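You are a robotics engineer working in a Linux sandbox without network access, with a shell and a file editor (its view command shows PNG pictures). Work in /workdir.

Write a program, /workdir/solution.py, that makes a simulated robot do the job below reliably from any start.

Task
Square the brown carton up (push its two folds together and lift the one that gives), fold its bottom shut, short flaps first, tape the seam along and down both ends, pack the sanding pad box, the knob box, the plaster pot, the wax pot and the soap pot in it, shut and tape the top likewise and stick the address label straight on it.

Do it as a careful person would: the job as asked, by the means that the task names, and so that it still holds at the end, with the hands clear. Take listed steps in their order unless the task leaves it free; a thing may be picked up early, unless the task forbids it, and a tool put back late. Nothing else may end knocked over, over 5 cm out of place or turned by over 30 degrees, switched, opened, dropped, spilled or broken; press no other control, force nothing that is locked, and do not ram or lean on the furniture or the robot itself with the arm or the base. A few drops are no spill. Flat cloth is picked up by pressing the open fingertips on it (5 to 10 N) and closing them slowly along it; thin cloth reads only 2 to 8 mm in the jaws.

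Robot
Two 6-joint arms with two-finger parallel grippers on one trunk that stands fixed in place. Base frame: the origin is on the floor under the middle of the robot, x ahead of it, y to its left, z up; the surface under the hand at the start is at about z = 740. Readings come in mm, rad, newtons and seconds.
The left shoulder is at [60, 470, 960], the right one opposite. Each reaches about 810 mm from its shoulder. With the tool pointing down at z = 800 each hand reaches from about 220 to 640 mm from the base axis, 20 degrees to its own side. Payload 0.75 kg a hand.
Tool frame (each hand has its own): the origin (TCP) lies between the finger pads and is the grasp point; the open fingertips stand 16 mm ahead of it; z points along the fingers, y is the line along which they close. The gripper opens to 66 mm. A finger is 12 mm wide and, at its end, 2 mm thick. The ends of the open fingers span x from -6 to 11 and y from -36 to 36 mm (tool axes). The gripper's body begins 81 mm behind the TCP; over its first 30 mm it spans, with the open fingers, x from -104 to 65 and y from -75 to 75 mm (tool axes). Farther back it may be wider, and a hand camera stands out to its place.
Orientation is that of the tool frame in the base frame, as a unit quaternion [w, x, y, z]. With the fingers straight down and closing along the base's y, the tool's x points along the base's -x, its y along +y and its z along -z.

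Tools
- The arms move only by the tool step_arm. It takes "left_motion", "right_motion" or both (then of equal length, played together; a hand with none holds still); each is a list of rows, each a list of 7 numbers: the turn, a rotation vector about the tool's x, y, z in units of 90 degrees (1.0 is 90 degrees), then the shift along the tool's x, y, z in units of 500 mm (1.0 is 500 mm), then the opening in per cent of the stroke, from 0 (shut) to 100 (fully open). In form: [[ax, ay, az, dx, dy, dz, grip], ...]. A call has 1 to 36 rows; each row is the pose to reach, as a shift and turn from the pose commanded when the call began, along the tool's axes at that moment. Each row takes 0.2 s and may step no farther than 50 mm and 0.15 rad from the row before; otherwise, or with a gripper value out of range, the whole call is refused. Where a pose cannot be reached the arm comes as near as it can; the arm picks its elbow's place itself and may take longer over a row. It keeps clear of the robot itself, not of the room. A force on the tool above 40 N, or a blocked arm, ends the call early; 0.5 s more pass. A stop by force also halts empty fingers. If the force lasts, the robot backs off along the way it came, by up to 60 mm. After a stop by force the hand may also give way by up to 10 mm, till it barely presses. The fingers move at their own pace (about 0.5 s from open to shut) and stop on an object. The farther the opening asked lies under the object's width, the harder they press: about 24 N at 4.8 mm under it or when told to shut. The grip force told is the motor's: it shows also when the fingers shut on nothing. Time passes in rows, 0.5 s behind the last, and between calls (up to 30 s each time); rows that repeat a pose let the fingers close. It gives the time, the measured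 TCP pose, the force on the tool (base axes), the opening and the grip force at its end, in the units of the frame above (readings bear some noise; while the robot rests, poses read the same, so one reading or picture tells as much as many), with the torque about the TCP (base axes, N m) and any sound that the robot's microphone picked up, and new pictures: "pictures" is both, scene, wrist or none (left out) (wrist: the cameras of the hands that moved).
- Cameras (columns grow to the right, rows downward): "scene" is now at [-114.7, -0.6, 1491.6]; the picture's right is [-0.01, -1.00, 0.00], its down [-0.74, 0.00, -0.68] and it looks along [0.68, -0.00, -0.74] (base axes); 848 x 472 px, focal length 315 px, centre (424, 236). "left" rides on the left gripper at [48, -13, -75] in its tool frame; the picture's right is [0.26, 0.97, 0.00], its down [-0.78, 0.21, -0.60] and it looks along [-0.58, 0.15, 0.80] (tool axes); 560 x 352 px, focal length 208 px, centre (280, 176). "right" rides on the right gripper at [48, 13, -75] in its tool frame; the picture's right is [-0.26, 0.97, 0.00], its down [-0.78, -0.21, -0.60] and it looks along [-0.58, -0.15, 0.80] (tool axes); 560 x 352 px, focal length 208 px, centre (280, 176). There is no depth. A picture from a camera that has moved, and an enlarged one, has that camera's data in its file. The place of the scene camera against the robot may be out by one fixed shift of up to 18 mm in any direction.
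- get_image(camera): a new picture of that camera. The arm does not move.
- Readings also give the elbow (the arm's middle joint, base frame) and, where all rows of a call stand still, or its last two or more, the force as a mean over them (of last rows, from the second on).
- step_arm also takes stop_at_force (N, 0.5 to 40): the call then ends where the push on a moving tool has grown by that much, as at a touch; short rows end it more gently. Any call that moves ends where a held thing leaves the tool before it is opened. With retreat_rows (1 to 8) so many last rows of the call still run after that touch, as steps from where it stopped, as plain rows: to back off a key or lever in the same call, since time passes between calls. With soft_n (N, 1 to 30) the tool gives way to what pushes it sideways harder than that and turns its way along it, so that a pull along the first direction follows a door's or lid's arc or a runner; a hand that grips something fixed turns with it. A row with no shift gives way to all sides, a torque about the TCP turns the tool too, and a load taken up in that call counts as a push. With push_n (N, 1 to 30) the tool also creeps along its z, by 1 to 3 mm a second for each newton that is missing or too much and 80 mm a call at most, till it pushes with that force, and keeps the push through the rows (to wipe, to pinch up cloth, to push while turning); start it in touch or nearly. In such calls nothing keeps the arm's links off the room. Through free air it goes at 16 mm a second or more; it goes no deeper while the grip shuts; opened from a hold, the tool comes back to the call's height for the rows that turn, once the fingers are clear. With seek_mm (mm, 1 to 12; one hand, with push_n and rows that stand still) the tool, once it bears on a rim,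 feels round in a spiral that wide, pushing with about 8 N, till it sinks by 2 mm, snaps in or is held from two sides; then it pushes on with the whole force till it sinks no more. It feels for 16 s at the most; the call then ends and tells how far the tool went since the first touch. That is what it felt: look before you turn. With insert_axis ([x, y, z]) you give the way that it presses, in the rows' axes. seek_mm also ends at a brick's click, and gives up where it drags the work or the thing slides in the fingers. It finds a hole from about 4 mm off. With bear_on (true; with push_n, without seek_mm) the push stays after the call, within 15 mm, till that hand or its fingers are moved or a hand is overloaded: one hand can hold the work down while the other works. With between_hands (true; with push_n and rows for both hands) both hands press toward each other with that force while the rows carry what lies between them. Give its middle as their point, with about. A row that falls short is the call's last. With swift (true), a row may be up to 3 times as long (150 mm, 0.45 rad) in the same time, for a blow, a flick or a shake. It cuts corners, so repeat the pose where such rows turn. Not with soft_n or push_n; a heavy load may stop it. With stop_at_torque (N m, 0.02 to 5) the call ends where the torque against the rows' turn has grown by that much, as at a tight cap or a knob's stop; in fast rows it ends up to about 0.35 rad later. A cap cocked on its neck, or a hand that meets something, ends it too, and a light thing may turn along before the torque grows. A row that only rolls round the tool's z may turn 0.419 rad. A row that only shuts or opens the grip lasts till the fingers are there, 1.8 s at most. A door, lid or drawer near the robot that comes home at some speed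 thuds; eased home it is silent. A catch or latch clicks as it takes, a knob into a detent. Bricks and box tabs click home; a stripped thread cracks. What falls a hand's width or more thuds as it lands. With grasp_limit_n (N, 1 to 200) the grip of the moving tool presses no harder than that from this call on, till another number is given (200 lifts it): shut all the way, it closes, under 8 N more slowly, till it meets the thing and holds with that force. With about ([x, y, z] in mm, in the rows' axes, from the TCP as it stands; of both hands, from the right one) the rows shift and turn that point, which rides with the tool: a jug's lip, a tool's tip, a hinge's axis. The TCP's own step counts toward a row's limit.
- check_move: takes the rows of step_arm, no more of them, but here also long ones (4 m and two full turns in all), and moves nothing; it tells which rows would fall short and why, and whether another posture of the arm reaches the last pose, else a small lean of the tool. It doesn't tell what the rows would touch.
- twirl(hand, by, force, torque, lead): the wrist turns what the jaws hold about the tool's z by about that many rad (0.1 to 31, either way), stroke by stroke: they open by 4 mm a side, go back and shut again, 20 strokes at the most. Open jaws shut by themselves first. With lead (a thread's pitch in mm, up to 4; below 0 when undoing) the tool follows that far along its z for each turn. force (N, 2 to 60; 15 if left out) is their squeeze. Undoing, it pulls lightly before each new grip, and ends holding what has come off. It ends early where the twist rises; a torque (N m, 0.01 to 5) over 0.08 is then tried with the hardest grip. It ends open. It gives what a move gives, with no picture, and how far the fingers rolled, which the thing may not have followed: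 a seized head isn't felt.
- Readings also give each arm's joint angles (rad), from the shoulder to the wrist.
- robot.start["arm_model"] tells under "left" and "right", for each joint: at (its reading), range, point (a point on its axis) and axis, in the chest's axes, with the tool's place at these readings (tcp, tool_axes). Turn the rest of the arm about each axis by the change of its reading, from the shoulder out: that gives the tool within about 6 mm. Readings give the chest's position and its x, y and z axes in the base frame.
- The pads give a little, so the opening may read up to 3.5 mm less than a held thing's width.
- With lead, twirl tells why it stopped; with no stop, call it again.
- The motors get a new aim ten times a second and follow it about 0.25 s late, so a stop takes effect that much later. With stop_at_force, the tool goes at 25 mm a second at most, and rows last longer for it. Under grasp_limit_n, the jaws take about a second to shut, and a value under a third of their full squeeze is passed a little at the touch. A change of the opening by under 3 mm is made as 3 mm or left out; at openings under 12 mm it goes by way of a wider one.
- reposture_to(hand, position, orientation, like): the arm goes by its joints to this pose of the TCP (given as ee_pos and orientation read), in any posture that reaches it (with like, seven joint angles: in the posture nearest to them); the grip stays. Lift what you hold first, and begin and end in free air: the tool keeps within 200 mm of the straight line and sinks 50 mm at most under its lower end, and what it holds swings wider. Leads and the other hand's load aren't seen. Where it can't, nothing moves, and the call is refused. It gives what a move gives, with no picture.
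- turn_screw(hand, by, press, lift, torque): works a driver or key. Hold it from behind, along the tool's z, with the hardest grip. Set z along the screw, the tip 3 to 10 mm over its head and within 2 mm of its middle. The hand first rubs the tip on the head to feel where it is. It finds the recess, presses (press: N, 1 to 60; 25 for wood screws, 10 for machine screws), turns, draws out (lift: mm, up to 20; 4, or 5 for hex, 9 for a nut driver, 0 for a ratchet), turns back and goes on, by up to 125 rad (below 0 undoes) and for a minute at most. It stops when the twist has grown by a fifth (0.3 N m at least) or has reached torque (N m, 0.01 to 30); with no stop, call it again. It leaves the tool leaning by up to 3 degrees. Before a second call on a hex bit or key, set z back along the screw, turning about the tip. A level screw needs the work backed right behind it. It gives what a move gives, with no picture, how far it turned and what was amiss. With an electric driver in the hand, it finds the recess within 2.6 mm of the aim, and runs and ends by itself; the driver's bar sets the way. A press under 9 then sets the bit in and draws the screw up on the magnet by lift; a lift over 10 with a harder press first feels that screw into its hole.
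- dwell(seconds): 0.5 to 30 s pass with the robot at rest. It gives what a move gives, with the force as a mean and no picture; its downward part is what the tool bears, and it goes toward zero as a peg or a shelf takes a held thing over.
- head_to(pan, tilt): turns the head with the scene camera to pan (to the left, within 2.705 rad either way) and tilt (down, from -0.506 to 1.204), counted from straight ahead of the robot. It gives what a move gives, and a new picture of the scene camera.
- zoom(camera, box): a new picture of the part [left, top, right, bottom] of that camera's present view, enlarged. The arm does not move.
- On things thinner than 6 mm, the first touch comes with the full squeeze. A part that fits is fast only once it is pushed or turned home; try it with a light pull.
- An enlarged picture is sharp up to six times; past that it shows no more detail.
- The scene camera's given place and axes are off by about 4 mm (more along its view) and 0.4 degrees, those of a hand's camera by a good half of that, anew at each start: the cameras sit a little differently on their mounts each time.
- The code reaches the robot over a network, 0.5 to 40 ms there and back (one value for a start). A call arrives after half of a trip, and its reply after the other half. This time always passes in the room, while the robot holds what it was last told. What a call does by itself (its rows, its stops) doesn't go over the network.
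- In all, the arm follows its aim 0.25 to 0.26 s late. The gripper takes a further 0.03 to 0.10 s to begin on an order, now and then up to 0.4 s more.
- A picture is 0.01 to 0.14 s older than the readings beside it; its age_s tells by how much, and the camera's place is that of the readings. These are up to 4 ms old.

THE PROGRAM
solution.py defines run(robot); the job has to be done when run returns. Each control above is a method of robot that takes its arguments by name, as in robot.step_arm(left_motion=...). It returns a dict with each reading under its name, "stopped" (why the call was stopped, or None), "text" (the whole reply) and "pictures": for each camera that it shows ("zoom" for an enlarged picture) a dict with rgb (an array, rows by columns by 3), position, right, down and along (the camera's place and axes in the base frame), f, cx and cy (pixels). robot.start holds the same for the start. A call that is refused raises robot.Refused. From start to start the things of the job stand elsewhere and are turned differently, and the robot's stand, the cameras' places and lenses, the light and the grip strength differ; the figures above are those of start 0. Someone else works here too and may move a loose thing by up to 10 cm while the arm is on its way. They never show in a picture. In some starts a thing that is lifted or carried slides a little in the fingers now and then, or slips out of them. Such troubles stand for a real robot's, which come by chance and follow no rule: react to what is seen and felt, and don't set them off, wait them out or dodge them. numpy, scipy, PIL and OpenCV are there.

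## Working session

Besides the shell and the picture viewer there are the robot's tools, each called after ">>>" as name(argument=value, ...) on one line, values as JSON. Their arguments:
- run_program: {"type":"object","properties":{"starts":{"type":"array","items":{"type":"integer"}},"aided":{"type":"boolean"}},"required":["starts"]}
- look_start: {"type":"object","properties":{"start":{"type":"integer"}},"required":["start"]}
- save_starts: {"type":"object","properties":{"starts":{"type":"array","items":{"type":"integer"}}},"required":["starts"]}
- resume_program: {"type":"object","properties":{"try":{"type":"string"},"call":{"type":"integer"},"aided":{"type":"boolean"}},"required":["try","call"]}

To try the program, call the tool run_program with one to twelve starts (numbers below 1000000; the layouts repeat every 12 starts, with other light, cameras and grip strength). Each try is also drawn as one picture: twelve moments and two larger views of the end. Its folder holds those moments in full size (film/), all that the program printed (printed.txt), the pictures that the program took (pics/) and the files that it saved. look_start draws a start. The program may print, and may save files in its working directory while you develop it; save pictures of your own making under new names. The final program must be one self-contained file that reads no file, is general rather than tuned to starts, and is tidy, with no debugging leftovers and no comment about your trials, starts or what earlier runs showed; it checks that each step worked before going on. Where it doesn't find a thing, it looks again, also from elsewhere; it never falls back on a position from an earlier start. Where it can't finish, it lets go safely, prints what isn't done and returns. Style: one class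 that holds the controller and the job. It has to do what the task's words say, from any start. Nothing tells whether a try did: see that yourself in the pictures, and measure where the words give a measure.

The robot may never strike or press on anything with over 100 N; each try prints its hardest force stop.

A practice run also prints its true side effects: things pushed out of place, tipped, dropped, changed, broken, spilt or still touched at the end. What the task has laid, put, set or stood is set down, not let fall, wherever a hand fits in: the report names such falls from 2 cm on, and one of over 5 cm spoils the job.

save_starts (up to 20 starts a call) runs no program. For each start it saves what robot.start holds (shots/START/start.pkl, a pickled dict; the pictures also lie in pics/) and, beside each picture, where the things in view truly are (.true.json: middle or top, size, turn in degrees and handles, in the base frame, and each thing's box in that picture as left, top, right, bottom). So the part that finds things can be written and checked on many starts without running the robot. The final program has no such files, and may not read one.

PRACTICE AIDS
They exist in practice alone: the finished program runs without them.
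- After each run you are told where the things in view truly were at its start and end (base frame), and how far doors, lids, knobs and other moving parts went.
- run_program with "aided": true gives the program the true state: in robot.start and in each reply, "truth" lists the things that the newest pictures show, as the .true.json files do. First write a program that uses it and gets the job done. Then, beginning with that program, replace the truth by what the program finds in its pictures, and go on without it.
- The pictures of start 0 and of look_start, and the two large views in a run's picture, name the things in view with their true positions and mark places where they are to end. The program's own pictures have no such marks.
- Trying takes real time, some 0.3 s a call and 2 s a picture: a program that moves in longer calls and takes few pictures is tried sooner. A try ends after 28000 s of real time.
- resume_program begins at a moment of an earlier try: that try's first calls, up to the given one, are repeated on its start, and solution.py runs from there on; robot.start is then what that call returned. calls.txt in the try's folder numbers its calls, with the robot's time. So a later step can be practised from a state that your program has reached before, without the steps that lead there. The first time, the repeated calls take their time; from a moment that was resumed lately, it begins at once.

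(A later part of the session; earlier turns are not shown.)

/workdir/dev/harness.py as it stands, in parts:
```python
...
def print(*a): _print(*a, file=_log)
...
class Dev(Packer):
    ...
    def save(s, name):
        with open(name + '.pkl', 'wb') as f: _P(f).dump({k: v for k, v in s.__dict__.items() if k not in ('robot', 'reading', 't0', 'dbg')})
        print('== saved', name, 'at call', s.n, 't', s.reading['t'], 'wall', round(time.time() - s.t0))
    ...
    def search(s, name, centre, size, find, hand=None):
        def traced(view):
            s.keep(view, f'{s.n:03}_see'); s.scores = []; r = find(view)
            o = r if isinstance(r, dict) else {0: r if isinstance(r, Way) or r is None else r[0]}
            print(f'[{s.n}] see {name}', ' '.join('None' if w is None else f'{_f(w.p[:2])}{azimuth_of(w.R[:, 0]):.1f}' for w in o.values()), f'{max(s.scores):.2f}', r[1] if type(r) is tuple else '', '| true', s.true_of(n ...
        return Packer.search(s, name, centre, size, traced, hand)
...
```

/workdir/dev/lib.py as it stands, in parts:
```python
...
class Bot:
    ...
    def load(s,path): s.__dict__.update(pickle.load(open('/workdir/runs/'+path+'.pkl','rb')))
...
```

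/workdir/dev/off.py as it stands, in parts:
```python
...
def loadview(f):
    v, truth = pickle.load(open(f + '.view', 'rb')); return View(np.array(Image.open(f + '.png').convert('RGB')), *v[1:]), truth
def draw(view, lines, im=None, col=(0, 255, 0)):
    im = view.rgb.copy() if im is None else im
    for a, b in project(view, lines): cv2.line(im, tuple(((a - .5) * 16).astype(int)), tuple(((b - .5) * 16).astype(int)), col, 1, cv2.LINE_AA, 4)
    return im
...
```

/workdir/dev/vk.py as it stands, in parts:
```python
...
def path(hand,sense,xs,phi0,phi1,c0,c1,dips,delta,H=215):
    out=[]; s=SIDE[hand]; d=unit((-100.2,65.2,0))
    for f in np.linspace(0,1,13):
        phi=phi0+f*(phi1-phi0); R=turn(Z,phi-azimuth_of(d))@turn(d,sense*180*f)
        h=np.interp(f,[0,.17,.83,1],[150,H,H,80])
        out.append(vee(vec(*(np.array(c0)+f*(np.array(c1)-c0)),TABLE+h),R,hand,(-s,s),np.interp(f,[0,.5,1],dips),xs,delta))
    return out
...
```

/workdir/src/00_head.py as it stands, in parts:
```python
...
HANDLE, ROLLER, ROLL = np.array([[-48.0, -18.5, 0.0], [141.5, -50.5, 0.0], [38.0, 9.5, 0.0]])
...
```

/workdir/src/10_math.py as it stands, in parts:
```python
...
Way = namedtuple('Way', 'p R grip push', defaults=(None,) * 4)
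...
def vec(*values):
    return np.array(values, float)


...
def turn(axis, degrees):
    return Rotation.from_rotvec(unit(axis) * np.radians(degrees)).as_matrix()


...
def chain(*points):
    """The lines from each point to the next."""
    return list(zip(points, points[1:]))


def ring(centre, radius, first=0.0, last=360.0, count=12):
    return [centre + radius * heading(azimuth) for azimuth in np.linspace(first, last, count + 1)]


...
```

```bash
cd /workdir; cat src/70_pack.py src/90_run.py; cat dev/harness.py dev/e1.py dev/e2.py dev/mk.sh dev/sm.sh dev/tp.sh dev/lg.sh
```

```text
    # ---------------------------------------------------------------- packing

    @staticmethod
    def carry(start, end):
        """A way from over the goods to over the carton, which rises above the flaps first."""
        spin = from_rotvec(rotvec(end.R @ start.R.T) / 4)
        return [Way(vec(*(0.75 * start.p + 0.25 * end.p)[:2], end.p[2]), spin @ start.R), end]

    def plan_packing(self, good, standing, carton):
        """The way points that take a good, from the side where the hand has most room, and set it in its place."""
        pose, lift, up = standing[good], max(14, good.size[2] - 21) * Z, TABLE + WALL + FLAP
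        others = [(other, standing[other]) for other in standing if other != good]
        target = carton.p + carton.R @ good.place + lift
        R = carton.R @ frame(heading(good.yaw, 90 - good.lean), x=-heading(good.yaw))
        clear = up + 6 - ((hand_outline(0) - FINGERTIP) @ R.T)[48:, 2].min()
        inside = [tip_at(vec(*target[:2], up + 22) + lift - 20 * carton.R[:, 0], turn(carton.R[:, 1], -14) @ R),
                  tip_at(vec(*target[:2], clear), R), tip_at(target + 9 * Z, R), tip_at(target, R)]
        options, sides = [], range(0, 360, 15 if good.round else 180 if good.size[0] > 60 else 90)
        for side, more in product(sides, (0, 8) if good.round else (0, -8, -14)):
            azimuth = azimuth_of(pose.R[:, 0]) + side
            R = frame(heading(azimuth, 90 - good.lean - more), x=-heading(azimuth))
            grasp = tip_at(pose.p + lift, R)
            before = Way(grasp.p - 70 * R[:, 2], R)
            room = room_round(others, np.concatenate([p + hand_outline(66) @ R.T for p in np.linspace(before.p, grasp.p, 6)]))
            path = [Way(before.p + 80 * Z, R), before, grasp, Way(grasp.p + 120 * Z, R)]
            margin = ease('left', path + self.carry(path[3], inside[0]) + inside)
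            if margin > 0:
                width = good.size[0 if side % 180 else 1]
                options.append((min(room, 20) + 40 * min(margin, 0.3) - 1.5 * abs(more), width, more, path))
        if not options:
            raise Trouble(f'the {good.name} is out of reach')
        _, width, more, path = max(options, key=lambda option: option[0])
        sunk = good.size[0] / 2 * np.sin(np.radians(abs(more))) * Z
        return width, path, inside[:2] + [Way(way.p + sunk / 2, way.R) for way in inside[2:]]

    def set_back(self, path):
        """Stand the good in the left hand where it was taken from."""
        self.enter(left=path)
        self.move(left=Way(path[1].p + 10 * Z, path[1].R), step=15)
        self.settle('left')
        self.move(left=path[1], step=3)
        self.move(left=Way(grip=100.0))
        self.arms['left'].load = None
        self.move(left=path[2:])

    def pack(self, good):
        """Take a good from where it stands and set it down in the carton."""
        carton = self.put_in_place(UPRIGHT)
        standing = self.see_goods(GOODS[GOODS.index(good):])
        width, (above, before, grasp, high), inside = self.plan_packing(good, standing, carton)
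        self.enter(left=[above], grip=100.0)
        self.move(left=before)
        self.settle('left')
        views = self.look_from('left'), self.look_at(standing[good].p + 30 * Z, (160, 160, 80))
        if max(self.fit_good(view, good, standing[good], 5, 3)[1] for view in views) < 0.25:
            raise Trouble(f'the {good.name} is no longer where it was seen')
        self.move(left=grasp, step=15)
        self.settle('left')
        self.move(left=Way(grip=0.0))
        if not -5 < self.width('left') - width < 3:
            raise Trouble(f'the {good.name} is not between the fingers')
        self.arms['left'].load = lambda: self.set_back([high, grasp, before, above])
        self.move(left=[high] + self.carry(high, inside[0]))
        self.move(left=inside[1], step=20)
        self.settle('left')
        self.move(left=inside[2], step=15)
        self.settle('left')
        self.move(left=inside[3], step=3)
        self.move(left=Way(grip=min(100.0, (width + 9) / 0.66)))
        self.arms['left'].load = None
        self.move(left=inside[1], step=15)
        self.move(left=inside[0])
        self.park('left')

    # ---------------------------------------------------------------- labelling

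    @staticmethod
    def label_hold(label, shift, grip, back=0.0, dip=12, tilt=0):
        """The right hand on the corner of a label's free end, coming in from the side."""
        along = heading(75, dip)
        return tip_at(label.p + label.R @ (vec(-47, -22, 0) + shift - back * along),
                      label.R @ turn(Y, -tilt) @ frame(along, y=Z), grip)

    def take_label(self):
        """Pinch the end of the label that stands out from the feeder, and draw it off."""
        label = self.see_label(Way(vec(420, -470, TABLE + 75), np.eye(3)), 200)
        path = [self.label_hold(label, 110 * Z, 50.0, 60), self.label_hold(label, 0, 50.0, 45), self.label_hold(label, 0, 50.0)]
        self.enter(right=path, grip=50.0)
        self.move(right=path[1])
        self.settle('right')
        if not self.find_label(self.look_at(label.p, (200, 200, 0)), label, 5):
            raise Trouble('the label is no longer where it was seen')
        self.move(right=path[2], step=10)
        self.settle('right')
        self.move(right=Way(grip=0.0))
        self.move(right=[self.label_hold(label, shift, 0.0)
                         for shift in ((-8, 0, 5), (-20, 0, 20), (-28, 0, 50), (-30, 0, 100))], step=6)
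        self.shift(right=90 * Z)

    def stick_label(self):
        """Lay the label on the near long flap, along the seam, and press it on all over."""
        carton = self.put_in_place(UPRIGHT, SHUT)
        place = Way(carton.p + carton.R @ vec(0, -42, WALL + 2), carton.R)

        def hold(up, grip=0.0, back=0.0, dip=10, tilt=0):
            return self.label_hold(Way(place.p, place.R @ turn(Z, 2)), (1, 7, up), grip, back, dip, tilt)

        def press(along, across, up=0.0, force=0.0):
            return tip_at(place.p + place.R @ vec(along, across, up), place.R @ frame(heading(-25, 55), y=-heading(-25)),
                          0.0, -force * Z)

        def dab(along, across):
            return [press(along, across, 9), press(along, across), *2 * [press(along, across, 0, 4)], press(along, across, 9)]

        self.take_label()
        self.enter(right=[hold(120, dip=4, tilt=10), hold(8)])
        self.move(right=hold(40, dip=4, tilt=10))
        self.settle('right')
        self.move(right=[hold(18, dip=6, tilt=6), hold(8)], step=4)
        self.settle('right')
        self.enter(left=[press(0, 22, 110), press(48, 22)], grip=0.0)
        self.move(left=press(0, 22, 12))
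        self.settle('left')
        self.move(left=dab(0, 22) + dab(24, 22) + dab(44, 22) + dab(44, 0) + dab(24, 0) + dab(5, 5)[:-1], step=10)
        self.move(right=hold(13, 20.0), ramp=True, step=2)
        self.move(right=hold(13, 20.0, 28), step=5)
        self.move(right=[hold(60, 20.0, 40), hold(120, 20.0, 50)])
        self.park('right')
        self.move(left=press(5, 5, 9))
        for row, across in enumerate((30, 10, -10, -30)):
            self.move(left=[way for along in np.linspace(48, -48, 7) * (-1) ** row for way in dab(along, across)], step=18)
        self.shift(left=110 * Z)
        self.park('left')
        label = self.see_label(place, 30)
        if abs(azimuth_of(self.see_carton(UPRIGHT, SHUT).R.T @ label.R[:, 0])) > 8:
            print('The label is not straight.')

    # ---------------------------------------------------------------- the job

    def withdraw(self):
        """Ease off, set down what is held, and take both hands out of the way."""
        for hand, arm in self.arms.items():
            self.adopt_pose(hand, stopped=False)
            if self.width(hand) < 10:
                arm.load, arm.weight = None, 0.0
        with suppress(Trouble, self.robot.Refused):
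            self.move(**{hand: Way(grip=arm.grip if arm.load else max(arm.grip, 50.0)) for hand, arm in self.arms.items()})
        for hand, arm in self.arms.items():
            p, R = self.pose(hand)
            back = p - 25 * R[:, 2] + 10 * Z
            with suppress(Trouble, self.robot.Refused):
                self.move(**{hand: [Way(back), Way(vec(*back[:2], max(back[2], TABLE + 350)))]}, step=15)
        for hand, arm in self.arms.items():
            with suppress(Trouble, self.robot.Refused):
                if arm.load:
                    arm.load()
                arm.contact = np.zeros(3)
                self.park(hand)

    def attempt(self, name, step, *arguments):
        """Do a step, up to three times; tell whether it worked."""
        for _ in range(3):
            try:
                step(*arguments)
                return True
            except (Trouble, self.robot.Refused) as trouble:
                print(f'Trying to {name}: {trouble}.')
                self.withdraw()
        return False

    def work(self):
        """Do the job step by step, and tell what is not done."""
        steps = [('calibrate the cameras', self.calibrate),
                 ('square the carton up', self.square_up),
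                 ('stand the carton bottom up', self.stand_up),
                 ('fold the short bottom flaps', self.fold_short_flaps, BOTTOM_UP),
                 ('shut and tape the bottom', self.seal, BOTTOM_UP),
                 ('turn the carton over', self.turn_over),
                 *((f'pack the {good.name}', self.pack, good) for good in GOODS),
                 ('fold the short top flaps', self.fold_short_flaps, UPRIGHT),
                 ('shut and tape the top', self.seal, UPRIGHT),
                 ('stick the label on', self.stick_label)]
        for done, step in enumerate(steps):
            if not self.attempt(*step):
                print('Not done:', ', '.join(name for name, *_ in steps[done:]))
                return


def run(robot):
    Packer(robot).work()

# ======================= dev harness =======================
import json, pickle, time, os, sys, glob
from PIL import Image
np.set_printoptions(precision=1, suppress=True, linewidth=200)
_log = open('log.txt', 'w', buffering=1)
_print = print; DRY = False; OBST = {}
def print(*a): _print(*a, file=_log)
class _P(pickle.Pickler):
    def persistent_id(s, o): return (type(o).__name__, tuple(o)) if isinstance(o, tuple) and hasattr(o, '_fields') else None
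class _U(pickle.Unpickler):
    def persistent_load(s, i): return globals()[i[0]](*i[1])
def _f(v): return '(' + ','.join(f'{x:.0f}' for x in v) + ')'
def _caller():
    f = sys._getframe(2); skip = ('call', 'move', 'shift', 'touch', 'roll', 'fit', 'found', '<lambda>', '<genexpr>', '<listcomp>', '<dictcomp>', 'find')
    while f.f_code.co_name in skip: f = f.f_back
    return f.f_code.co_name, f.f_lineno - f.f_code.co_firstlineno
class Dev(Packer):
    TRACE = ('slide_flat', 'open_flat', 'stand_up', 'carry_round', 'slide_into_place', 'turn_over', 'fold_short_flaps', 'shut_long_flaps', 'spread_long_flaps', 'take_gun', 'draw_tape', 'put_gun_back', 'pack', 'take_label', 'stick_label')
    def __init__(s, robot, load=None, stop=99):
        s.n = 0; s.truth = {}; s.t0 = time.time(); s.done = 0
        Packer.__init__(s, robot); s.note(robot.start)
        if load: s.__dict__.update(_U(open('/workdir/runs/' + load + '.pkl', 'rb')).load())
        for a in s.arms.values(): a.__dict__.setdefault('load', None)
        s.stop = stop; s.count = 0
    def note(s, o):
        for t in o.get('truth') or []:
            s.truth[t['name']] = t; n = t['name']
            if 'centre' in t and ('carton' not in n or n == 'brown carton'):
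                old = s.__dict__.setdefault('was', {}).get(n); s.was[n] = t
                step = s.__dict__.get('stepname', '')
                mine = n in step or (n == 'brown carton' and step[:3] in ('squ', 'sta', 'tur')) or ('gun' in n and 'tape' in step) or ('label' in n and 'label' in step)
                if old and not mine and (np.linalg.norm(vec(*t['centre']) - old['centre']) > (12 if 'carton' in n else 5) or abs(t.get('tilt', 0) - old.get('tilt', 0)) > 8):
                    print(f'   [{s.n}] MOVED', n, _f(old['centre']), old.get('yaw'), '->', _f(t['centre']), t.get('yaw'), t.get('tilt'))
    def call(s, control, **k):
        o = Packer.call(s, control, **k); s.n += 1; s.note(o)
        if o.get('stopped'): print(f'   [{s.n}] STOPPED', o['stopped'][:200])
        if control in ('step_arm', 'dwell'):
            for l in o['text'].split('\n'):
                if l.strip() and not l.lower().startswith(('t:', 'stop', 'left_', 'right_', 'chest', 'head', 'left joints', 'right joints')): print(f'   [{s.n}] !!', l[:200])
        return o
    def save(s, name):
        with open(name + '.pkl', 'wb') as f: _P(f).dump({k: v for k, v in s.__dict__.items() if k not in ('robot', 'reading', 't0', 'dbg')})
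        print('== saved', name, 'at call', s.n, 't', s.reading['t'], 'wall', round(time.time() - s.t0))
    def attempt(s, name, *a):
        s.count += 1
        if s.count <= s.done or s.count > s.stop: return True
        print('== step', s.count, name); s.stepname = name; ok = Packer.attempt(s, name, *a)
        if ok: s.done = s.count; s.save(f'c{s.count}')
        else: print('== FAILED', name); s.trace('fail', 0, HANDS)
        return ok
    def withdraw(s):
        s.trace('withdraw', 0, HANDS); Packer.withdraw(s); s.trace('withdraw', 1, HANDS)
    def keep(s, view, name):
        Image.fromarray(view.rgb).save(name + '.png'); pickle.dump((tuple(view._replace(rgb=None)), s.truth), open(name + '.view', 'wb')); return view
    def search(s, name, centre, size, find, hand=None):
        def traced(view):
            s.keep(view, f'{s.n:03}_see'); s.scores = []; r = find(view)
            o = r if isinstance(r, dict) else {0: r if isinstance(r, Way) or r is None else r[0]}
            print(f'[{s.n}] see {name}', ' '.join('None' if w is None else f'{_f(w.p[:2])}{azimuth_of(w.R[:, 0]):.1f}' for w in o.values()), f'{max(s.scores):.2f}', r[1] if type(r) is tuple else '', '| true', s.true_of(name), s.flap_note(view, r) if name == 'carton' and r else ''); return r
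        return Packer.search(s, name, centre, size, traced, hand)
    def fit(s, *a, **k):
        r = Packer.fit(s, *a, **k); s.__dict__.setdefault('scores', []).append(r[1]); f = _caller()[0]
        if f in ('fit_good', 'gun_below', 'find_label') and a[3] in (5, 14): s.keep(a[0], f'{s.n:03}_chk{len(s.scores) % 2}'); print(f'      check {(r[0].p - a[2].p)[:2]} {r[1]:.2f}')
        return r
    def tape_seen(s, view, carton, track):
        T = np.array(track); k = 'S' if len(T) > 9 else 'L' if T[0, 0] < 0 else 'R'
        if k != 'S': s.keep(view, f'{s.n:03}_tape{k}'); T = T[:1] + np.outer(np.arange(6, -60, -4), Z)
        print('      tape', k, ''.join('#' if b else '.' for b in Packer.tape_seen(view, carton, T))); return Packer.tape_seen(view, carton, track)
    def gap_seen(s, rim):
        r = Packer.gap_seen(s, rim); print('      gap seen', r); return r
    def find_carton(s, view, base, state, reach):
        s.last = base, state; return Packer.find_carton(s, view, base, state, reach)
    def flap_note(s, view, r):
        old, s.carton = s.carton, r
        try: return s.flap_angles(view, s.last[0]) if s.last[1] is AJAR else ''
        finally: s.carton = old
    def true_of(s, name):
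        t = s.truth
        if name in ('carton', 'opened carton'):
            for a, b in (('brown carton left wall', 'brown carton right wall'), ('brown carton', 'brown carton back wall')):
                if a in t and b in t: return _f((vec(*t[a]['centre']) + t[b]['centre'])[:2] / 2) + str(t['brown carton']['yaw'])
            if 'brown carton' in t and name == 'carton':
                c = t['brown carton']; return _f(vec(*c['centre'][:2]) + (1 if c['centre'][2] > 850 else -1) * 86.75 * turn(Z, c['yaw'])[:2, 1]) + str(c['yaw'])
        k = {'flat carton': 'brown carton', 'tape gun': 'red tape gun', 'label': 'address label'}.get(name, name)
        return _f(t[k]['centre'][:2]) + str(t[k]['yaw']) if k in t else '?'
    def move(s, left=None, right=None, **k):
        f, line = _caller()
        try: Packer.move(s, left, right, **k)
        finally:
            if f in s.TRACE and not DRY: s.trace(f, line, [h for h, w in zip(HANDS, (left, right)) if w is not None])
    def trace(s, f, line, hands):
        t = f'[{s.n}] {f}:{line}'
        for h in hands:
            p, R = s.pose(h); a = s.arms[h]; c = p + R @ a.contact if a.contact.any() else s.point(h)
            if s.carton is not None and f in ('withdraw', 'fold_short_flaps', 'shut_long_flaps', 'spread_long_flaps', 'draw_tape', 'pack', 'stick_label'): c = (c - s.carton.p) @ s.carton.R
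            t += f' | {h[0]}{_f(c)} e{_f(p - a.way.p)}{np.degrees(np.linalg.norm(rotvec(R @ a.way.R.T))):.0f}d F{_f(s.reading[h + "_ft_force"])} w{s.width(h):.0f}'
        if not hasattr(s, 'overview'): return print(t)
        s.truth = {k: v for k, v in s.truth.items() if 'carton' not in k}
        centre, size = ((430, 0, 850), (330, 520, 250))
        if f in ('take_gun', 'put_gun_back', 'take_label'): centre, size = (420, -320, 850), (330, 420, 250)
        if f == 'pack': centre, size = (450, 180, 850), (330, 700, 250)
        v = s.look_at(vec(*centre), size); Image.fromarray(v.rgb).save(f'{s.n:03}_{f[:5]}{line}.jpg', quality=88); T = s.truth
        c = T.get('brown carton')
        if c and f not in ('take_gun', 'put_gun_back', 'take_label', 'pack'):
            t += f" || {_f(c['centre'])}{c['yaw']:.0f}/{c['tilt']} " + ' '.join(''.join(w[0] for w in k.split()[2:4]) + str(round(v['now'], 1 if abs(v['now']) < 4 else None)) for k, v in sorted(T.items()) if 'now' in v and (abs(v['now']) > 0.7) and not (k.endswith('wall') and 'left' not in k))
        if f in ('take_gun', 'put_gun_back', 'draw_tape') and 'red tape gun' in T and 'right' in hands:
            g = T['red tape gun']; p, R = s.pose('right'); G, H = vec(*g['centre']), vec(*g['handles'][0])
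            if f == 'take_gun' and line > 21: s.keep(s.look_from('right'), f'{s.n:03}_gunw')
            if f == 'draw_tape' and s.carton is not None:
                d = unit(G - H); c = R @ GUN_IN_HAND.R[:, 2]; c = unit(c - d * (c @ d)); a = turn(c, -11.25) @ d
                t += f" ROL{_f((G + 141.5 * a - 50.5 * np.cross(c, a) - s.carton.p) @ s.carton.R)}"
            else: t += f" gun{_f((G - p) @ R)}{_f((H - p) @ R)}"
        if f == 'pack' and c and s.carton is not None:
            t += ' || ' + ' '.join(f"{g.name[:3]}{_f((vec(*k['centre']) - g.size[2] / 2 * Z - s.carton.p) @ s.carton.R)}{k['tilt']}" for g in GOODS if (k := T.get(g.name)) and k['centre'][1] < 230)
        if 'label' in f and (k := T.get('address label')): t += f" lab{_f(k['centre'])}{k['yaw']:.0f}/{k['tilt']}"
        print(t)
def run(robot):
    Dev(robot).work()
def run(robot):
    S = os.getcwd().split('start')[-1]
    Dev(robot,load=f'067_start{S}/c3',stop=6).work()
#!/bin/bash
# mk.sh [exp files] -> dev build; no args -> final build
cd /workdir
if [ $# -eq 0 ]; then cat src/[0-9]*.py > solution.py; else cat src/[0-8]*.py dev/harness.py "$@" > solution.py; fi
python -m py_compile solution.py
#!/bin/bash
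# sm.sh run : one summary per start
for d in /workdir/runs/$1_start*; do echo "== ${d##*/} last: $(grep 'saved c' $d/log.txt | tail -1 | cut -c10-)"; grep -E "^Trying|STOPPED|FAILED|thud|not straight|MOVED (red|addr|label|goods)" $d/log.txt | grep -v "held thing left\|as much as was asked" | sed 's/; the commanded.*//' | cut -c1-${W:-130} | head -n ${2:-12}; tail -3 $d/printed.txt | cut -c1-200; done
#!/bin/bash
# tp.sh run [start]: tape strokes in short
for f in /workdir/runs/$1_start${2:-*}/log.txt; do echo "== $f" | sed 's/.*runs.//'; grep -E "heard|ROL|tape [SLR]|^Trying to shut" $f | sed -E 's/.*heard: (.*)/<\1>/; s/rip/r/g; s/, //g; s/.*ROL\(([-0-9]+),([-0-9]+),([-0-9]+)\).*/\1,\2,\3/; s/ *tape S (.*)/\nS\1/; s/ *tape L (.*)/L\1/; s/ *tape R (.*)/R\1\n/; s/Trying.*: (.*)/!!\1\n/' | tr '\n' '~' | sed 's/~~/\n/g; s/~/ /g'; echo; done
#!/bin/bash
# lg.sh run start from-pattern [lines]
cat /workdir/runs/$1_start$2/log.txt | grep -v "^Not done" | sed 's/ w66//g; s/spread_long_flaps/spread/; s/fold_short_flaps/fold/; s/shut_long_flaps/shut/; s/open_flat/open/; s/; the commanded.*//' | sed -E "s/ (bb|fb|lb|rb)(89|90)//g" | sed -n "/$3/,\$p" | cut -c1-${W:-175} | head -n ${4:-40}
```

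```bash
cd /workdir; dev/tp.sh 070 | cut -c1-420; grep -h "take_gun:2[1-9]" runs/070_start*/log.txt | cut -c1-150; ls runs/070_start2*/*gunw.png
```

```text
070_start24/log.txt
146,-37,136 139,-31,145 138,-25,178 149,-6,140 <r> 140,-0,137 <r> 136,-3,171 <r> 141,-4,183 <r> 133,3,194 76,15,200 <snap> -9,11,200 -85,10,199 -134,10,182 -131,10,176 <r> -129,8,160 -129,6,150 <r> -130,4,143 <snap> -136,5,145 -215,2,185 -189,-0,219 154,-7,229
S....................................### !!tape is missing on the seam.
147,33,126 137,39,135 138,37,177 149,45,132 132,58,134 127,47,171 152,29,133 129,33,132 128,37,170 153,60,129 120,64,131 122,64,172 !!the tape does not take hold.
146,-3,127 139,4,136 <rr> 139,-1,173 138,-7,185 <r> 130,-5,197 <r> 75,4,200 <rr> -12,2,199 <rr> -86,3,199 <r> -131,-2,185 -131,-2,182 <r> -130,-6,162 -130,-8,151 <r> -130,-9,145 <snap> -135,-6,146 -211,-7,185 -188,-5,218 152,-12,229
S####################################### L################. R#################
!!the force on the tool passed its limit at 40 N (the readings are from after the stop); the commanded pose is now the measured one.
!!the force on the tool passed its limit at 40 N (the readings are from after the stop); the commanded pose is now the measured one.
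146,-68,66 139,-57,68 136,-52,101 147,-7,61 <r> 139,-6,50 <snapr> 139,-4,85 <r> 138,-5,96 <r> 134,3,108 <r> 79,12,116 <snapr> -7,12,116 <rr> -83,14,115 <r> -116,16,116 -116,17,114 -121,13,114 -138,4,100 -146,9,99 <r> -132,-3,71 -133,-1,68 <r> -134,1,60 <snaprsnaprsnap> -140,-4,55 -218,-5,93 -201,-2,136 143,-13,139
S#######################......########## L################# R#################

070_start25/log.txt
140,1,124 <r> 116,12,139 115,5,175 124,-6,188 <r> 108,-2,194 <r> 62,6,201 <rrr> -21,2,201 <rr> -97,3,201 <rr> -128,3,199 -125,2,199 -130,-0,201 -137,-0,200 -154,-3,185 -161,-3,188 -169,-5,187 -177,-3,181 <rsnap> -155,-19,156 -157,-20,155 -157,-22,154 -161,-20,160 -223,-24,190 -206,-25,218 136,-20,228
S####################################### L#########........ R#################
138,-2,44 <r> 136,7,53 <snaprsnaprr> 135,4,90 135,-6,103 <r> 100,2,116 <r> 65,2,116 <rr> -17,4,116 <rr> -95,1,116 <r> -140,7,100 -135,5,92 -136,0,76 -136,-4,66 <r> -136,-5,56 <snap> -144,-9,61 -231,-14,103 -217,-10,139 130,-14,153
S####################################### L################# R#################

070_start26/log.txt
140,10,123 <r> 136,16,137 <r> 134,14,179 134,1,188 <r> 103,8,200 <rr> 65,9,200 <rr> -19,8,199 <rr> -95,5,199 <r> -138,7,181 -135,7,183 -141,3,180 -147,4,183 -155,3,183 -162,5,180 -168,2,172 -135,-3,157 <r> -135,-4,146 -136,-4,141 <snap> -143,-5,145 -231,-7,193 -216,-8,224 131,-6,235
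S####################################### L##############... R#################
140,7,46 <r> 135,15,53 <r> 134,14,90 133,2,101 <r> 129,0,110 <r> 76,7,117 <rr> -8,5,117 <rr> -82,4,116 <r> -110,7,117 -110,7,117 -76,4,116 <r> -71,4,115 -67,7,116 -62,8,117 <rsnap> -221,-21,87 -204,-17,123 136,-13,144
S####################################### L..........####### !!tape is missing on the left end.
!!the long flaps are not shut.
!!the long flaps are not shut.

070_start27/log.txt
140,-3,127 116,5,140 <r> 114,1,178 124,-12,187 113,-14,183 68,-3,182 <snap> -45,-41,184 -120,-44,180 -139,-36,183 -136,-39,177 -101,-44,180 -100,-46,170 -101,-44,166 -100,-46,159 -99,-43,151 -105,-47,140 -207,-51,191 -194,-53,223 146,-54,240
S....................................... !!tape is missing on the seam.
141,-4,130 <r> 137,5,136 <r> 133,-1,172 <r> 135,-11,187 <r> 129,-12,196 <r> 74,2,200 <rr> -11,-1,200 <rr> -85,-1,201 <r> -116,-2,200 -113,-3,200 -116,-7,201 -146,-10,176 <r> -137,-23,146 -137,-23,146 -137,-22,145 <snap> -145,-24,141 -233,-29,189 -212,-15,220 133,-19,237
S####################################### L################. R#################
143,-36,54 135,-24,57 135,-23,93 145,10,60 <r> 134,11,44 <snapr> 135,5,81 <r> 135,-3,93 122,-7,96 119,0,103 <r> <rr> 16,16,116 <rr> -76,7,115 <rr> -109,6,116 -108,5,116 -110,3,117 -117,-0,117 <r> -126,2,116 -133,2,117 -135,2,117 <r> -145,1,117 <rr> -70,-0,117 -64,1,117 <r> -60,3,116 -55,7,116 <rr> -209,-18,98 -196,-21,118 <snap> 141,-25,132
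S####################################### L.........######## !!tape is missing on the left end.
!!the long flaps are not shut.
!!the long flaps are not shut.

070_start28/log.txt
150,7,121 133,15,137 <rr> 131,12,177 131,2,186 <r> 122,3,194 <r> 70,14,200 <rr> -16,11,200 <rr> -90,9,200 <r> -119,11,200 -120,13,198 -121,9,201 -140,6,186 -149,10,185 -156,8,182 -162,8,181 <r> -139,8,158 -140,7,157 <r> -139,12,146 <snap> -145,10,141 -219,2,180 -188,6,215 152,2,222
S####################################### L##############... R#################
!!the held thing left the tool; the commanded pose is now the measured one.
!!the held thing left the tool; the commanded pose is now the measured one.
150,-0,41 <r> 141,8,53 <snaprr> 142,5,89 141,-3,102 <r> 135,-5,111 <r> 81,8,115 <r> <rr> -6,8,115 <rr> -83,8,115 <r> -113,9,115 -130,7,85 <r> -130,5,69 -129,1,65 <r> -130,-2,58 <snap> -138,-4,60 -221,-10,99 -206,-4,142 143,-9,151
S####################################### L################# R#################

070_start29/log.txt
138,13,124 134,19,137 132,15,176 144,27,133 130,31,133 125,24,170 146,6,130 128,14,130 <r> 125,7,169 <r> 128,1,180 <r> 124,9,193 76,21,201 <snap> -9,16,200 -86,15,200 -117,20,200 -115,19,199 -117,16,201 -129,14,199 -149,18,182 -159,20,179 -168,21,181 -172,21,182 -141,10,151 -142,11,141 -143,12,135 -142,12,128 -142,12,118 -157,5,128 -229,1,177 -204,3,215 139,0,223
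S.....................................## !!tape is missing on the seam.
141,-1,127 134,8,135 <rr> 132,3,171 132,-8,185 <r> 116,-4,200 <r> 69,3,200 <rr> -14,0,201 <rr> -92,-1,200 <r> -147,1,175 -141,-2,176 <r> -139,-12,153 <r> -139,-11,146 -139,-13,139 <snap> -145,-14,141 -235,-13,187 -208,-10,217 133,-12,230
S####################################### L##############... R#################
142,-3,49 133,5,52 <rsnaprr> 133,-2,89 133,-6,103 <r> 110,-4,115 <r> 67,-0,116 <rr> -18,-1,115 <rr> -94,3,116 <r> -142,2,98 -138,-1,96 <r> -139,-13,72 -139,-14,70 <r> -138,-15,56 <snap> -146,-14,56 -237,-25,100 -216,-15,136 123,-15,151
S####################################### L################# R#################

[204] take_gun:23 | r(474,-297,1001) e(-2,-2,-12)2d F(-1,0,-8) w22 gun(51,-13,21)(-30,3,-26)
[208] take_gun:24 | r(481,-295,1008) e(-3,-1,-9)2d F(6,4,-3) w22 gun(49,-14,22)(-29,5,-28)
[336] take_gun:23 | r(478,-296,1003) e(-2,-0,-10)2d F(0,0,-8) w22 gun(45,-13,34)(-32,4,-19)
[340] take_gun:24 | r(486,-294,1009) e(-2,1,-7)2d F(8,5,-3) w22 gun(35,-13,47)(-20,4,-30)
[458] take_gun:23 | r(482,-297,1001) e(-4,-3,-12)2d F(0,1,-7) w22 gun(46,-13,37)(-16,4,-33)
[462] take_gun:24 | r(490,-296,1007) e(-4,-3,-9)2d F(7,3,-3) w22 gun(46,-13,36)(-16,4,-34)
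[900] take_gun:23 | r(487,-300,1002) e(-2,-5,-11)2d F(0,0,-8) w22 gun(51,-13,17)(-33,4,-23)
[904] take_gun:24 | r(495,-299,1009) e(-2,-3,-7)2d F(8,3,-3) w22 gun(51,-13,17)(-33,4,-24)
[212] take_gun:23 | r(458,-295,1002) e(-2,-2,-11)2d F(1,1,-7) w22 gun(46,-18,37)(-16,-1,-33)
[216] take_gun:24 | r(466,-296,1007) e(-3,-2,-9)2d F(6,4,-4) w22 gun(46,-18,36)(-16,-1,-34)
[606] take_gun:23 | r(461,-296,1003) e(-1,1,-10)2d F(0,2,-8) w22 gun(45,-19,35)(-17,-1,-35)
[610] take_gun:24 | r(469,-296,1007) e(-2,2,-9)2d F(6,3,-3) w22 gun(46,-18,35)(-17,-1,-35)
[210] take_gun:23 | r(440,-317,1002) e(-3,-1,-11)2d F(2,0,-8) w22 gun(53,-24,36)(-10,-7,-34)
[214] take_gun:24 | r(447,-316,1007) e(-4,-1,-10)2d F(7,3,-4) w22 gun(52,-24,39)(-11,-5,-31)
[593] take_gun:23 | r(442,-317,1003) e(-3,0,-10)2d F(1,2,-8) w22 gun(51,-24,37)(-11,-6,-33)
[597] take_gun:24 | r(451,-318,1007) e(-2,-1,-9)2d F(7,3,-3) w22 gun(50,-24,39)(-11,-6,-32)
[209] take_gun:23 | r(471,-304,1002) e(-4,0,-11)1d F(1,1,-7) w22 gun(43,-16,36)(-19,2,-34)
[213] take_gun:24 | r(479,-305,1006) e(-4,-0,-10)2d F(7,3,-4) w22 gun(44,-16,33)(-19,2,-36)
[357] take_gun:23 | r(470,-303,1002) e(-3,2,-11)2d F(1,0,-7) w22 gun(43,-16,34)(-20,2,-35)
[361] take_gun:24 | r(477,-306,1007) e(-4,-0,-9)2d F(6,3,-3) w22 gun(43,-16,33)(-19,2,-37)
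[743] take_gun:23 | r(470,-306,1003) e(-4,1,-10)2d F(1,0,-7) w22 gun(48,-16,21)(-32,2,-28)
[747] take_gun:24 | r(478,-309,1008) e(-4,-1,-8)2d F(8,3,-3) w22 gun(48,-16,21)(-30,2,-31)
[211] take_gun:23 | r(447,-349,1003) e(-4,-4,-9)2d F(1,1,-9) w22 gun(52,-17,36)(-10,0,-33)
[215] take_gun:24 | r(454,-348,1009) e(-5,-3,-7)2d F(7,2,-2) w22 gun(51,-17,39)(-12,0,-31)
[599] take_gun:23 | r(450,-344,910) e(0,0,0)0d F(3,1,0) w0 gun(-14,-18,157)(-108,-0,157)
[649] take_gun:23 | r(417,-373,869) e(0,0,0)0d F(-1,-0,-0) w0 gun(38,-8,116)(-55,13,117)
[696] take_gun:23 | r(469,-393,1002) e(-3,-1,-11)2d F(0,-1,-8) w22 gun(51,-17,36)(-12,0,-33)
[700] take_gun:24 | r(477,-394,1008) e(-3,-1,-9)2d F(7,1,-2) w22 gun(51,-17,38)(-13,0,-31)
[209] take_gun:23 | r(479,-294,1002) e(-4,-4,-11)2d F(0,0,-8) w22 gun(40,-17,42)(-19,0,-31)
[213] take_gun:24 | r(486,-295,1006) e(-5,-4,-10)2d F(7,3,-3) w22 gun(40,-17,40)(-18,-0,-33)
[356] take_gun:23 | r(488,-291,1004) e(-4,-1,-9)2d F(-1,0,-6) w22 gun(43,-18,36)(-19,-0,-33)
[360] take_gun:24 | r(495,-292,1008) e(-6,-1,-9)2d F(6,4,-3) w22 gun(45,-18,34)(-19,0,-36)
[716] take_gun:23 | r(496,-293,1002) e(-2,-2,-11)2d F(-2,-1,-6) w22 gun(43,-17,34)(-20,-0,-35)
[720] take_gun:24 | r(502,-295,1005) e(-4,-3,-11)2d F(8,2,-3) w22 gun(43,-18,32)(-19,0,-37)
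runs/070_start24/207_gunw.png
runs/070_start24/211_gunw.png
runs/070_start24/339_gunw.png
runs/070_start24/343_gunw.png
runs/070_start24/461_gunw.png
runs/070_start24/465_gunw.png
runs/070_start24/903_gunw.png
runs/070_start24/907_gunw.png
runs/070_start25/215_gunw.png
runs/070_start25/219_gunw.png
runs/070_start25/609_gunw.png
runs/070_start25/613_gunw.png
runs/070_start26/213_gunw.png
runs/070_start26/217_gunw.png
runs/070_start26/596_gunw.png
runs/070_start26/600_gunw.png
runs/070_start27/212_gunw.png
runs/070_start27/216_gunw.png
runs/070_start27/360_gunw.png
runs/070_start27/364_gunw.png
runs/070_start27/746_gunw.png
runs/070_start27/750_gunw.png
runs/070_start28/214_gunw.png
runs/070_start28/218_gunw.png
runs/070_start28/602_gunw.png
runs/070_start28/652_gunw.png
runs/070_start28/699_gunw.png
runs/070_start28/703_gunw.png
runs/070_start29/212_gunw.png
runs/070_start29/216_gunw.png
runs/070_start29/359_gunw.png
runs/070_start29/363_gunw.png
runs/070_start29/719_gunw.png
runs/070_start29/723_gunw.png
```

```bash
cd /workdir; cat dev/mont.py dev/off.py | head -60; python dev/mont.py tmp/m.png 3 520 runs/070_start24/{211,343,465,907}_gunw.png runs/070_start26/217_gunw.png runs/070_start29/216_gunw.png
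```

```text
import sys
from PIL import Image, ImageDraw
# mont.py out cols width files...
out,cols,w=sys.argv[1],int(sys.argv[2]),int(sys.argv[3]); ims=[Image.open(f).convert('RGB') for f in sys.argv[4:]]
ims=[i.resize((w,int(i.height*w/i.width)),Image.LANCZOS) for i in ims]; h=max(i.height for i in ims)
W=Image.new('RGB',(w*cols,h*((len(ims)+cols-1)//cols)))
for k,i in enumerate(ims):
    ImageDraw.Draw(i).text((3,3),sys.argv[4+k].split('/')[-1],fill=(0,255,255)); W.paste(i,((k%cols)*w,(k//cols)*h))
W.save(out)
# offline use: from off import *
import glob, os, sys, pickle, json
os.chdir('/workdir')
exec(''.join(open(f).read() for f in sorted(glob.glob('src/[0-8]*.py'))))
from PIL import Image
np.set_printoptions(precision=1, suppress=True, linewidth=200)
P = Packer.__new__(Packer)
def loadview(f):
    v, truth = pickle.load(open(f + '.view', 'rb')); return View(np.array(Image.open(f + '.png').convert('RGB')), *v[1:]), truth
def draw(view, lines, im=None, col=(0, 255, 0)):
    im = view.rgb.copy() if im is None else im
    for a, b in project(view, lines): cv2.line(im, tuple(((a - .5) * 16).astype(int)), tuple(((b - .5) * 16).astype(int)), col, 1, cv2.LINE_AA, 4)
    return im
def fmt(q): return (np.degrees(q)).round().astype(int).tolist()
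def follow(h, path):
    span=max(np.linalg.norm(w.p-w.R[:,2]*199.7-SHOULDER*vec(1,SIDE[h],1)) for w in path)
    try: return f'ease {ease(h,path):.2f} span {span:.0f} '+' '.join(str(fmt(inverse(h,w.p,w.R))).replace(' ','') for w in (path if len(path)<4 else [path[0],path[len(path)//2],path[-1]]))
    except Trouble: return f'UNREACH span {span:.0f}'
```

View /workdir/tmp/m.png

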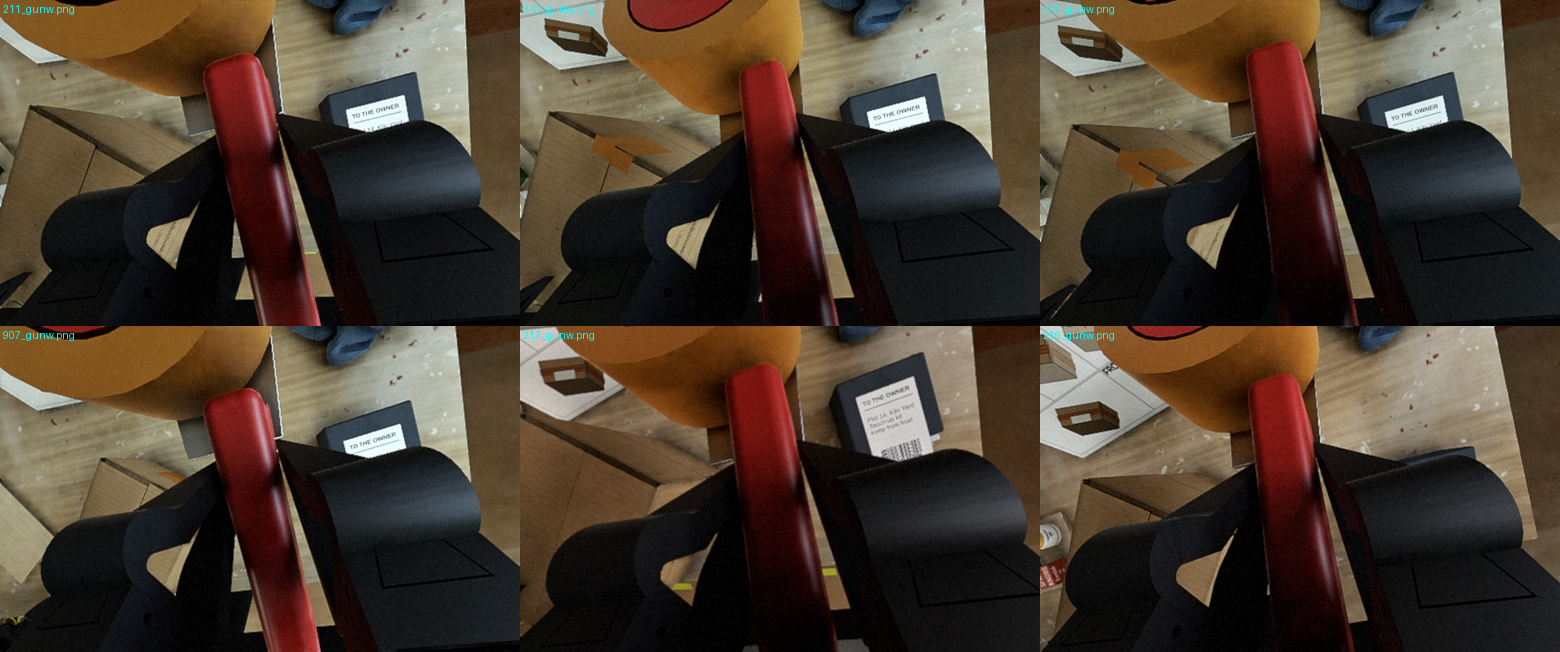

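```bash
cd /workdir; ls runs/070_start28 | grep -v "jpg\|png\|view\|pkl"; W=220 dev/lg.sh 070 28 '\[59[0-9]\]' 22 | grep -v draw; grep -n "left the tool" runs/070_start*/log.txt | cut -c1-170
```

```text
calls.txt
film
log.txt
pics
printed.txt
solution.py
[595] take_gun:11 | r(381,-341,748) e(1,1,1)0d F(2,0,1) w47 gun(55,-18,-6)(-39,1,-5)
[597] take_gun:13 | r(381,-341,747) e(1,1,0)0d F(2,-1,7) w22 gun(55,-18,-6)(-39,0,-6)
   [599] STOPPED stopped in row 17 (right hand): the held thing left the tool
[599] take_gun:23 | r(450,-344,910) e(0,0,0)0d F(3,1,0) w0 gun(-14,-18,157)(-108,-0,157)
Trying to shut and tape the top: stopped in row 17 (right hand): the held thing left the tool
[610] see carton (401,-39)-37.4 0.38  | true (406,-43)-39.0 [50 55 85 45]
[612] shut:17 | l(-60,104,160) e(-3,-1,-4)1d F(1,-1,1) w0 | r(-26,-95,162) e(-3,-0,-2)1d F(1,1,2) w0 || (461,24,792)-39/90 bt53 ft53 lt88 lw89 rt88
[617] shut:19 | l(-58,95,167) e(1,1,0)0d F(2,-0,-4) w0 | r(-21,-24,110) e(2,-2,2)0d F(-7,-9,16) w0 || (462,24,792)-40/90 bt90 ft53 lt90 lw89 rt90
[619] shut:20 | l(-64,37,146) e(-15,-11,0)2d F(1,1,3) w0 || (462,24,792)-40/90 bt90 ft55 lt90 lw89 rt90
[621] shut:21 | l(-62,28,109) e(-4,0,1)1d F(-2,4,13) w0 || (462,24,792)-40/90 bt90 ft90 lt90 lw89 rt90
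[623] shut:22 | l(-56,32,109) e(5,4,3)1d F(-4,8,11) w0 || (462,24,792)-40/90 bt90 ft90 lt90 lw89 rt90
[625] shut:23 | l(-50,11,112) e(7,7,3)1d F(-4,10,12) w53 || (462,24,792)-40/90 bt90 ft90 lt90 lw89 rt90
[627] shut:24 | l(-55,-1,111) e(0,-1,5)1d F(2,-4,7) w52 | r(-21,-21,110) e(3,-1,2)0d F(-4,-6,8) w0 || (463,24,792)-40/90 bt90 ft90 lt90 lw89 rt90
[629] shut:25 | r(-8,-72,178) e(2,0,0)0d F(4,4,-2) w0 || (462,24,792)-40/90 bt90 ft90 lt90 lw89 rt90
[631] shut:26 | r(37,-161,232) e(3,2,4)1d F(5,2,-1) w0 || (462,24,792)-40/90 bt90 ft90 lt90 lw89
[634] see carton (401,-41)-39.1 0.47  | true (408,-44)-40.0 
      gap seen False
[636] see tape gun (422,-358)-8.2 0.57  | true (427,-357)-7.0 
[638] take_gun:6 | r(375,-370,826) e(1,0,3)1d F(-0,1,2) w47 gun(52,-19,73)(-40,-2,73)
      check [-1.3  1.4] 0.83
runs/070_start26/log.txt:241:   [535] STOPPED stopped in row 18 (right hand): the held thing left the tool; the commanded pose is now the measured one
runs/070_start26/log.txt:242:   [536] STOPPED stopped in row 2 (right hand): the held thing left the tool; the commanded pose is now the measured one
runs/070_start26/log.txt:243:   [537] STOPPED stopped in row 2 (right hand): the held thing left the tool; the commanded pose is now the measured one
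runs/070_start26/log.txt:244:   [538] STOPPED stopped in row 2 (right hand): the held thing left the tool; the commanded pose is now the measured one
runs/070_start26/log.txt:246:   [542] STOPPED stopped in row 1 (right hand): the held thing left the tool; the commanded pose is now the measured one
runs/070_start27/log.txt:63:   [161] STOPPED stopped in row 1 (right hand): the held thing left the tool; the commanded pose is now the measured one
runs/070_start28/log.txt:274:   [599] STOPPED stopped in row 17 (right hand): the held thing left the tool; the commanded pose is now the measured one
runs/070_start28/log.txt:276:Trying to shut and tape the top: stopped in row 17 (right hand): the held thing left the tool; the commanded pose is now the measured one.
runs/070_start28/log.txt:296:   [649] STOPPED stopped in row 13 (right hand): the held thing left the tool; the commanded pose is now the measured one
runs/070_start28/log.txt:298:Trying to shut and tape the top: stopped in row 13 (right hand): the held thing left the tool; the commanded pose is now the measured one.
```

```bash
cd /workdir; cat > dev/gw.py <<'EOF'
import sys; sys.path.insert(0,'/workdir/dev')
from off import *
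import re
def cases():
    for f in sorted(glob.glob('runs/070_start2*/*_gunw.png')):
        f=f[:-4]; view,truth=loadview(f); n=int(os.path.basename(f)[:3])
        line=[l for l in open(os.path.dirname(f)+'/log.txt') if l.startswith(f'[{n-3}] take_gun')][0]
        m=re.search(r'gun\((.*)\)\((.*)\)',line); G,H=(vec(*map(float,s.split(','))) for s in m.groups())
        if G[2]>100: continue
        # camera in tool axes (nominal)
        A=np.array([[-0.259,0.966,0],[-0.776,-0.208,-0.595],[-0.575,-0.154,0.803]]).T
        yield f,view._replace(origin=vec(48,13,-75),axes=A),G,H
def pose(x):
    R=turn(Y,-x[0])@np.diag([1.,-1,-1])@turn(Z,x[1]); return Way(vec(x[2],x[4] if len(x)>4 else 0,x[3])-R@HANDLE,R)
def truthx(G,H):
    d=G-H; piv=np.degrees(np.arctan2(d[2],d[0])); tw=np.degrees(np.arctan2(-d[1],np.hypot(d[0],d[2])))-11.2
    R=turn(Y,-piv)@np.diag([1.,-1,-1])@turn(Z,tw); p=G+R@HANDLE; return vec(piv,tw,p[0],p[2],p[1])
if __name__=='__main__':
    print(json.load(open('start0/pics/000_right.json')))
    ims=[]
    for f,v,G,H in cases():
        x=truthx(G,H); print(f[-17:],x)
        if len(ims)<4 and f[-8:-5] in('211','343','465','219'):
            x[4]=0; w=pose(x)
            L=[l for r,z in((53,25),(36.5,25),(53,-25)) for l in chain(*ring(ROLL+z*Z,r,90,270,18))]
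            L+=[((-33,y,z),(-153,y,z)) for y in(-7.5,-29.5) for z in(14,-14)]+[((-33,-7.5,14),(-33,-29.5,14))]
            ims.append(cv2.resize(draw(v,np.array(L,float)@w.R.T+w.p),None,fx=1.4,fy=1.4))
    Image.fromarray(np.vstack([np.hstack(ims[:2]),np.hstack(ims[2:])])).save('tmp/m.png')
EOF
python dev/gw.py
```

```text
{'position': [303.8, 20.1, 1046.8], 'right': [0.249, 0.9682, -0.0243], 'down': [0.7846, -0.1869, 0.5911], 'along': [0.5678, -0.1662, -0.8062], 'f': 208.4, 'cx': 280.0, 'cy': 176.0, 'age_s': 0.124}
_start24/207_gunw [30.1 -1.5  9.1 -3.3  4.2]
_start24/211_gunw [32.7  0.4  8.7 -3.8  4.8]
_start24/339_gunw [34.5 -0.9  5.2  6.6  4.7]
_start24/343_gunw [54.5 -1.   6.9  7.7  4.6]
_start24/461_gunw [48.5 -0.9 14.   0.9  4.7]
_start24/465_gunw [48.5 -0.9 14.  -0.1  4.7]
_start24/903_gunw [25.5 -0.8  7.4 -3.8  4.8]
_start24/907_gunw [26.  -0.9  7.6 -4.2  4.8]
_start25/215_gunw [48.5 -0.9 14.   0.9 -0.3]
_start25/219_gunw [48.5 -0.9 14.  -0.1 -0.3]
_start25/609_gunw [48.5 -0.3 13.1 -1.  -0.8]
_start25/613_gunw [48.  -1.  13.7 -0.9 -0.3]
_start26/213_gunw [48.  -1.  20.7  0.1 -6.3]
_start26/217_gunw [48.   0.2 19.9  3.4 -5.3]
_start26/596_gunw [48.5 -0.3 19.1  1.  -5.8]
_start26/600_gunw [49.3 -0.3 18.7  2.5 -5.8]
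_start27/212_gunw [48.5 -0.3 11.1 -0.   2.2]
_start27/216_gunw [47.6 -0.3 11.6 -2.5  2.3]
_start27/360_gunw [47.6 -0.3 10.6 -1.5  2.3]
_start27/364_gunw [48.5 -0.3 11.1 -3.   2.2]
_start27/746_gunw [31.5 -0.3  7.  -4.1  2.2]
_start27/750_gunw [33.7 -0.3  8.  -5.7  2.2]
_start28/214_gunw [48.1 -0.8 19.7  0.1  0.8]
_start28/218_gunw [48.  -1.  18.7  3.1  0.7]
_start28/699_gunw [47.6 -0.9 18.4  0.3  0.8]
_start28/703_gunw [47.2 -1.  18.2  2.6  0.7]
_start29/212_gunw [51.1 -0.9  9.6  4.4  0.7]
_start29/216_gunw [51.5 -0.9 10.   2.2  0.8]
_start29/359_gunw [48.1 -0.2 10.9  0.2  0.3]
_start29/363_gunw [47.6 -0.5 12.5 -1.5  0.1]
_start29/719_gunw [47.6 -0.9 10.4 -1.7  0.8]
_start29/723_gunw [48.1 -0.2 10.9 -3.8  0.3]
```

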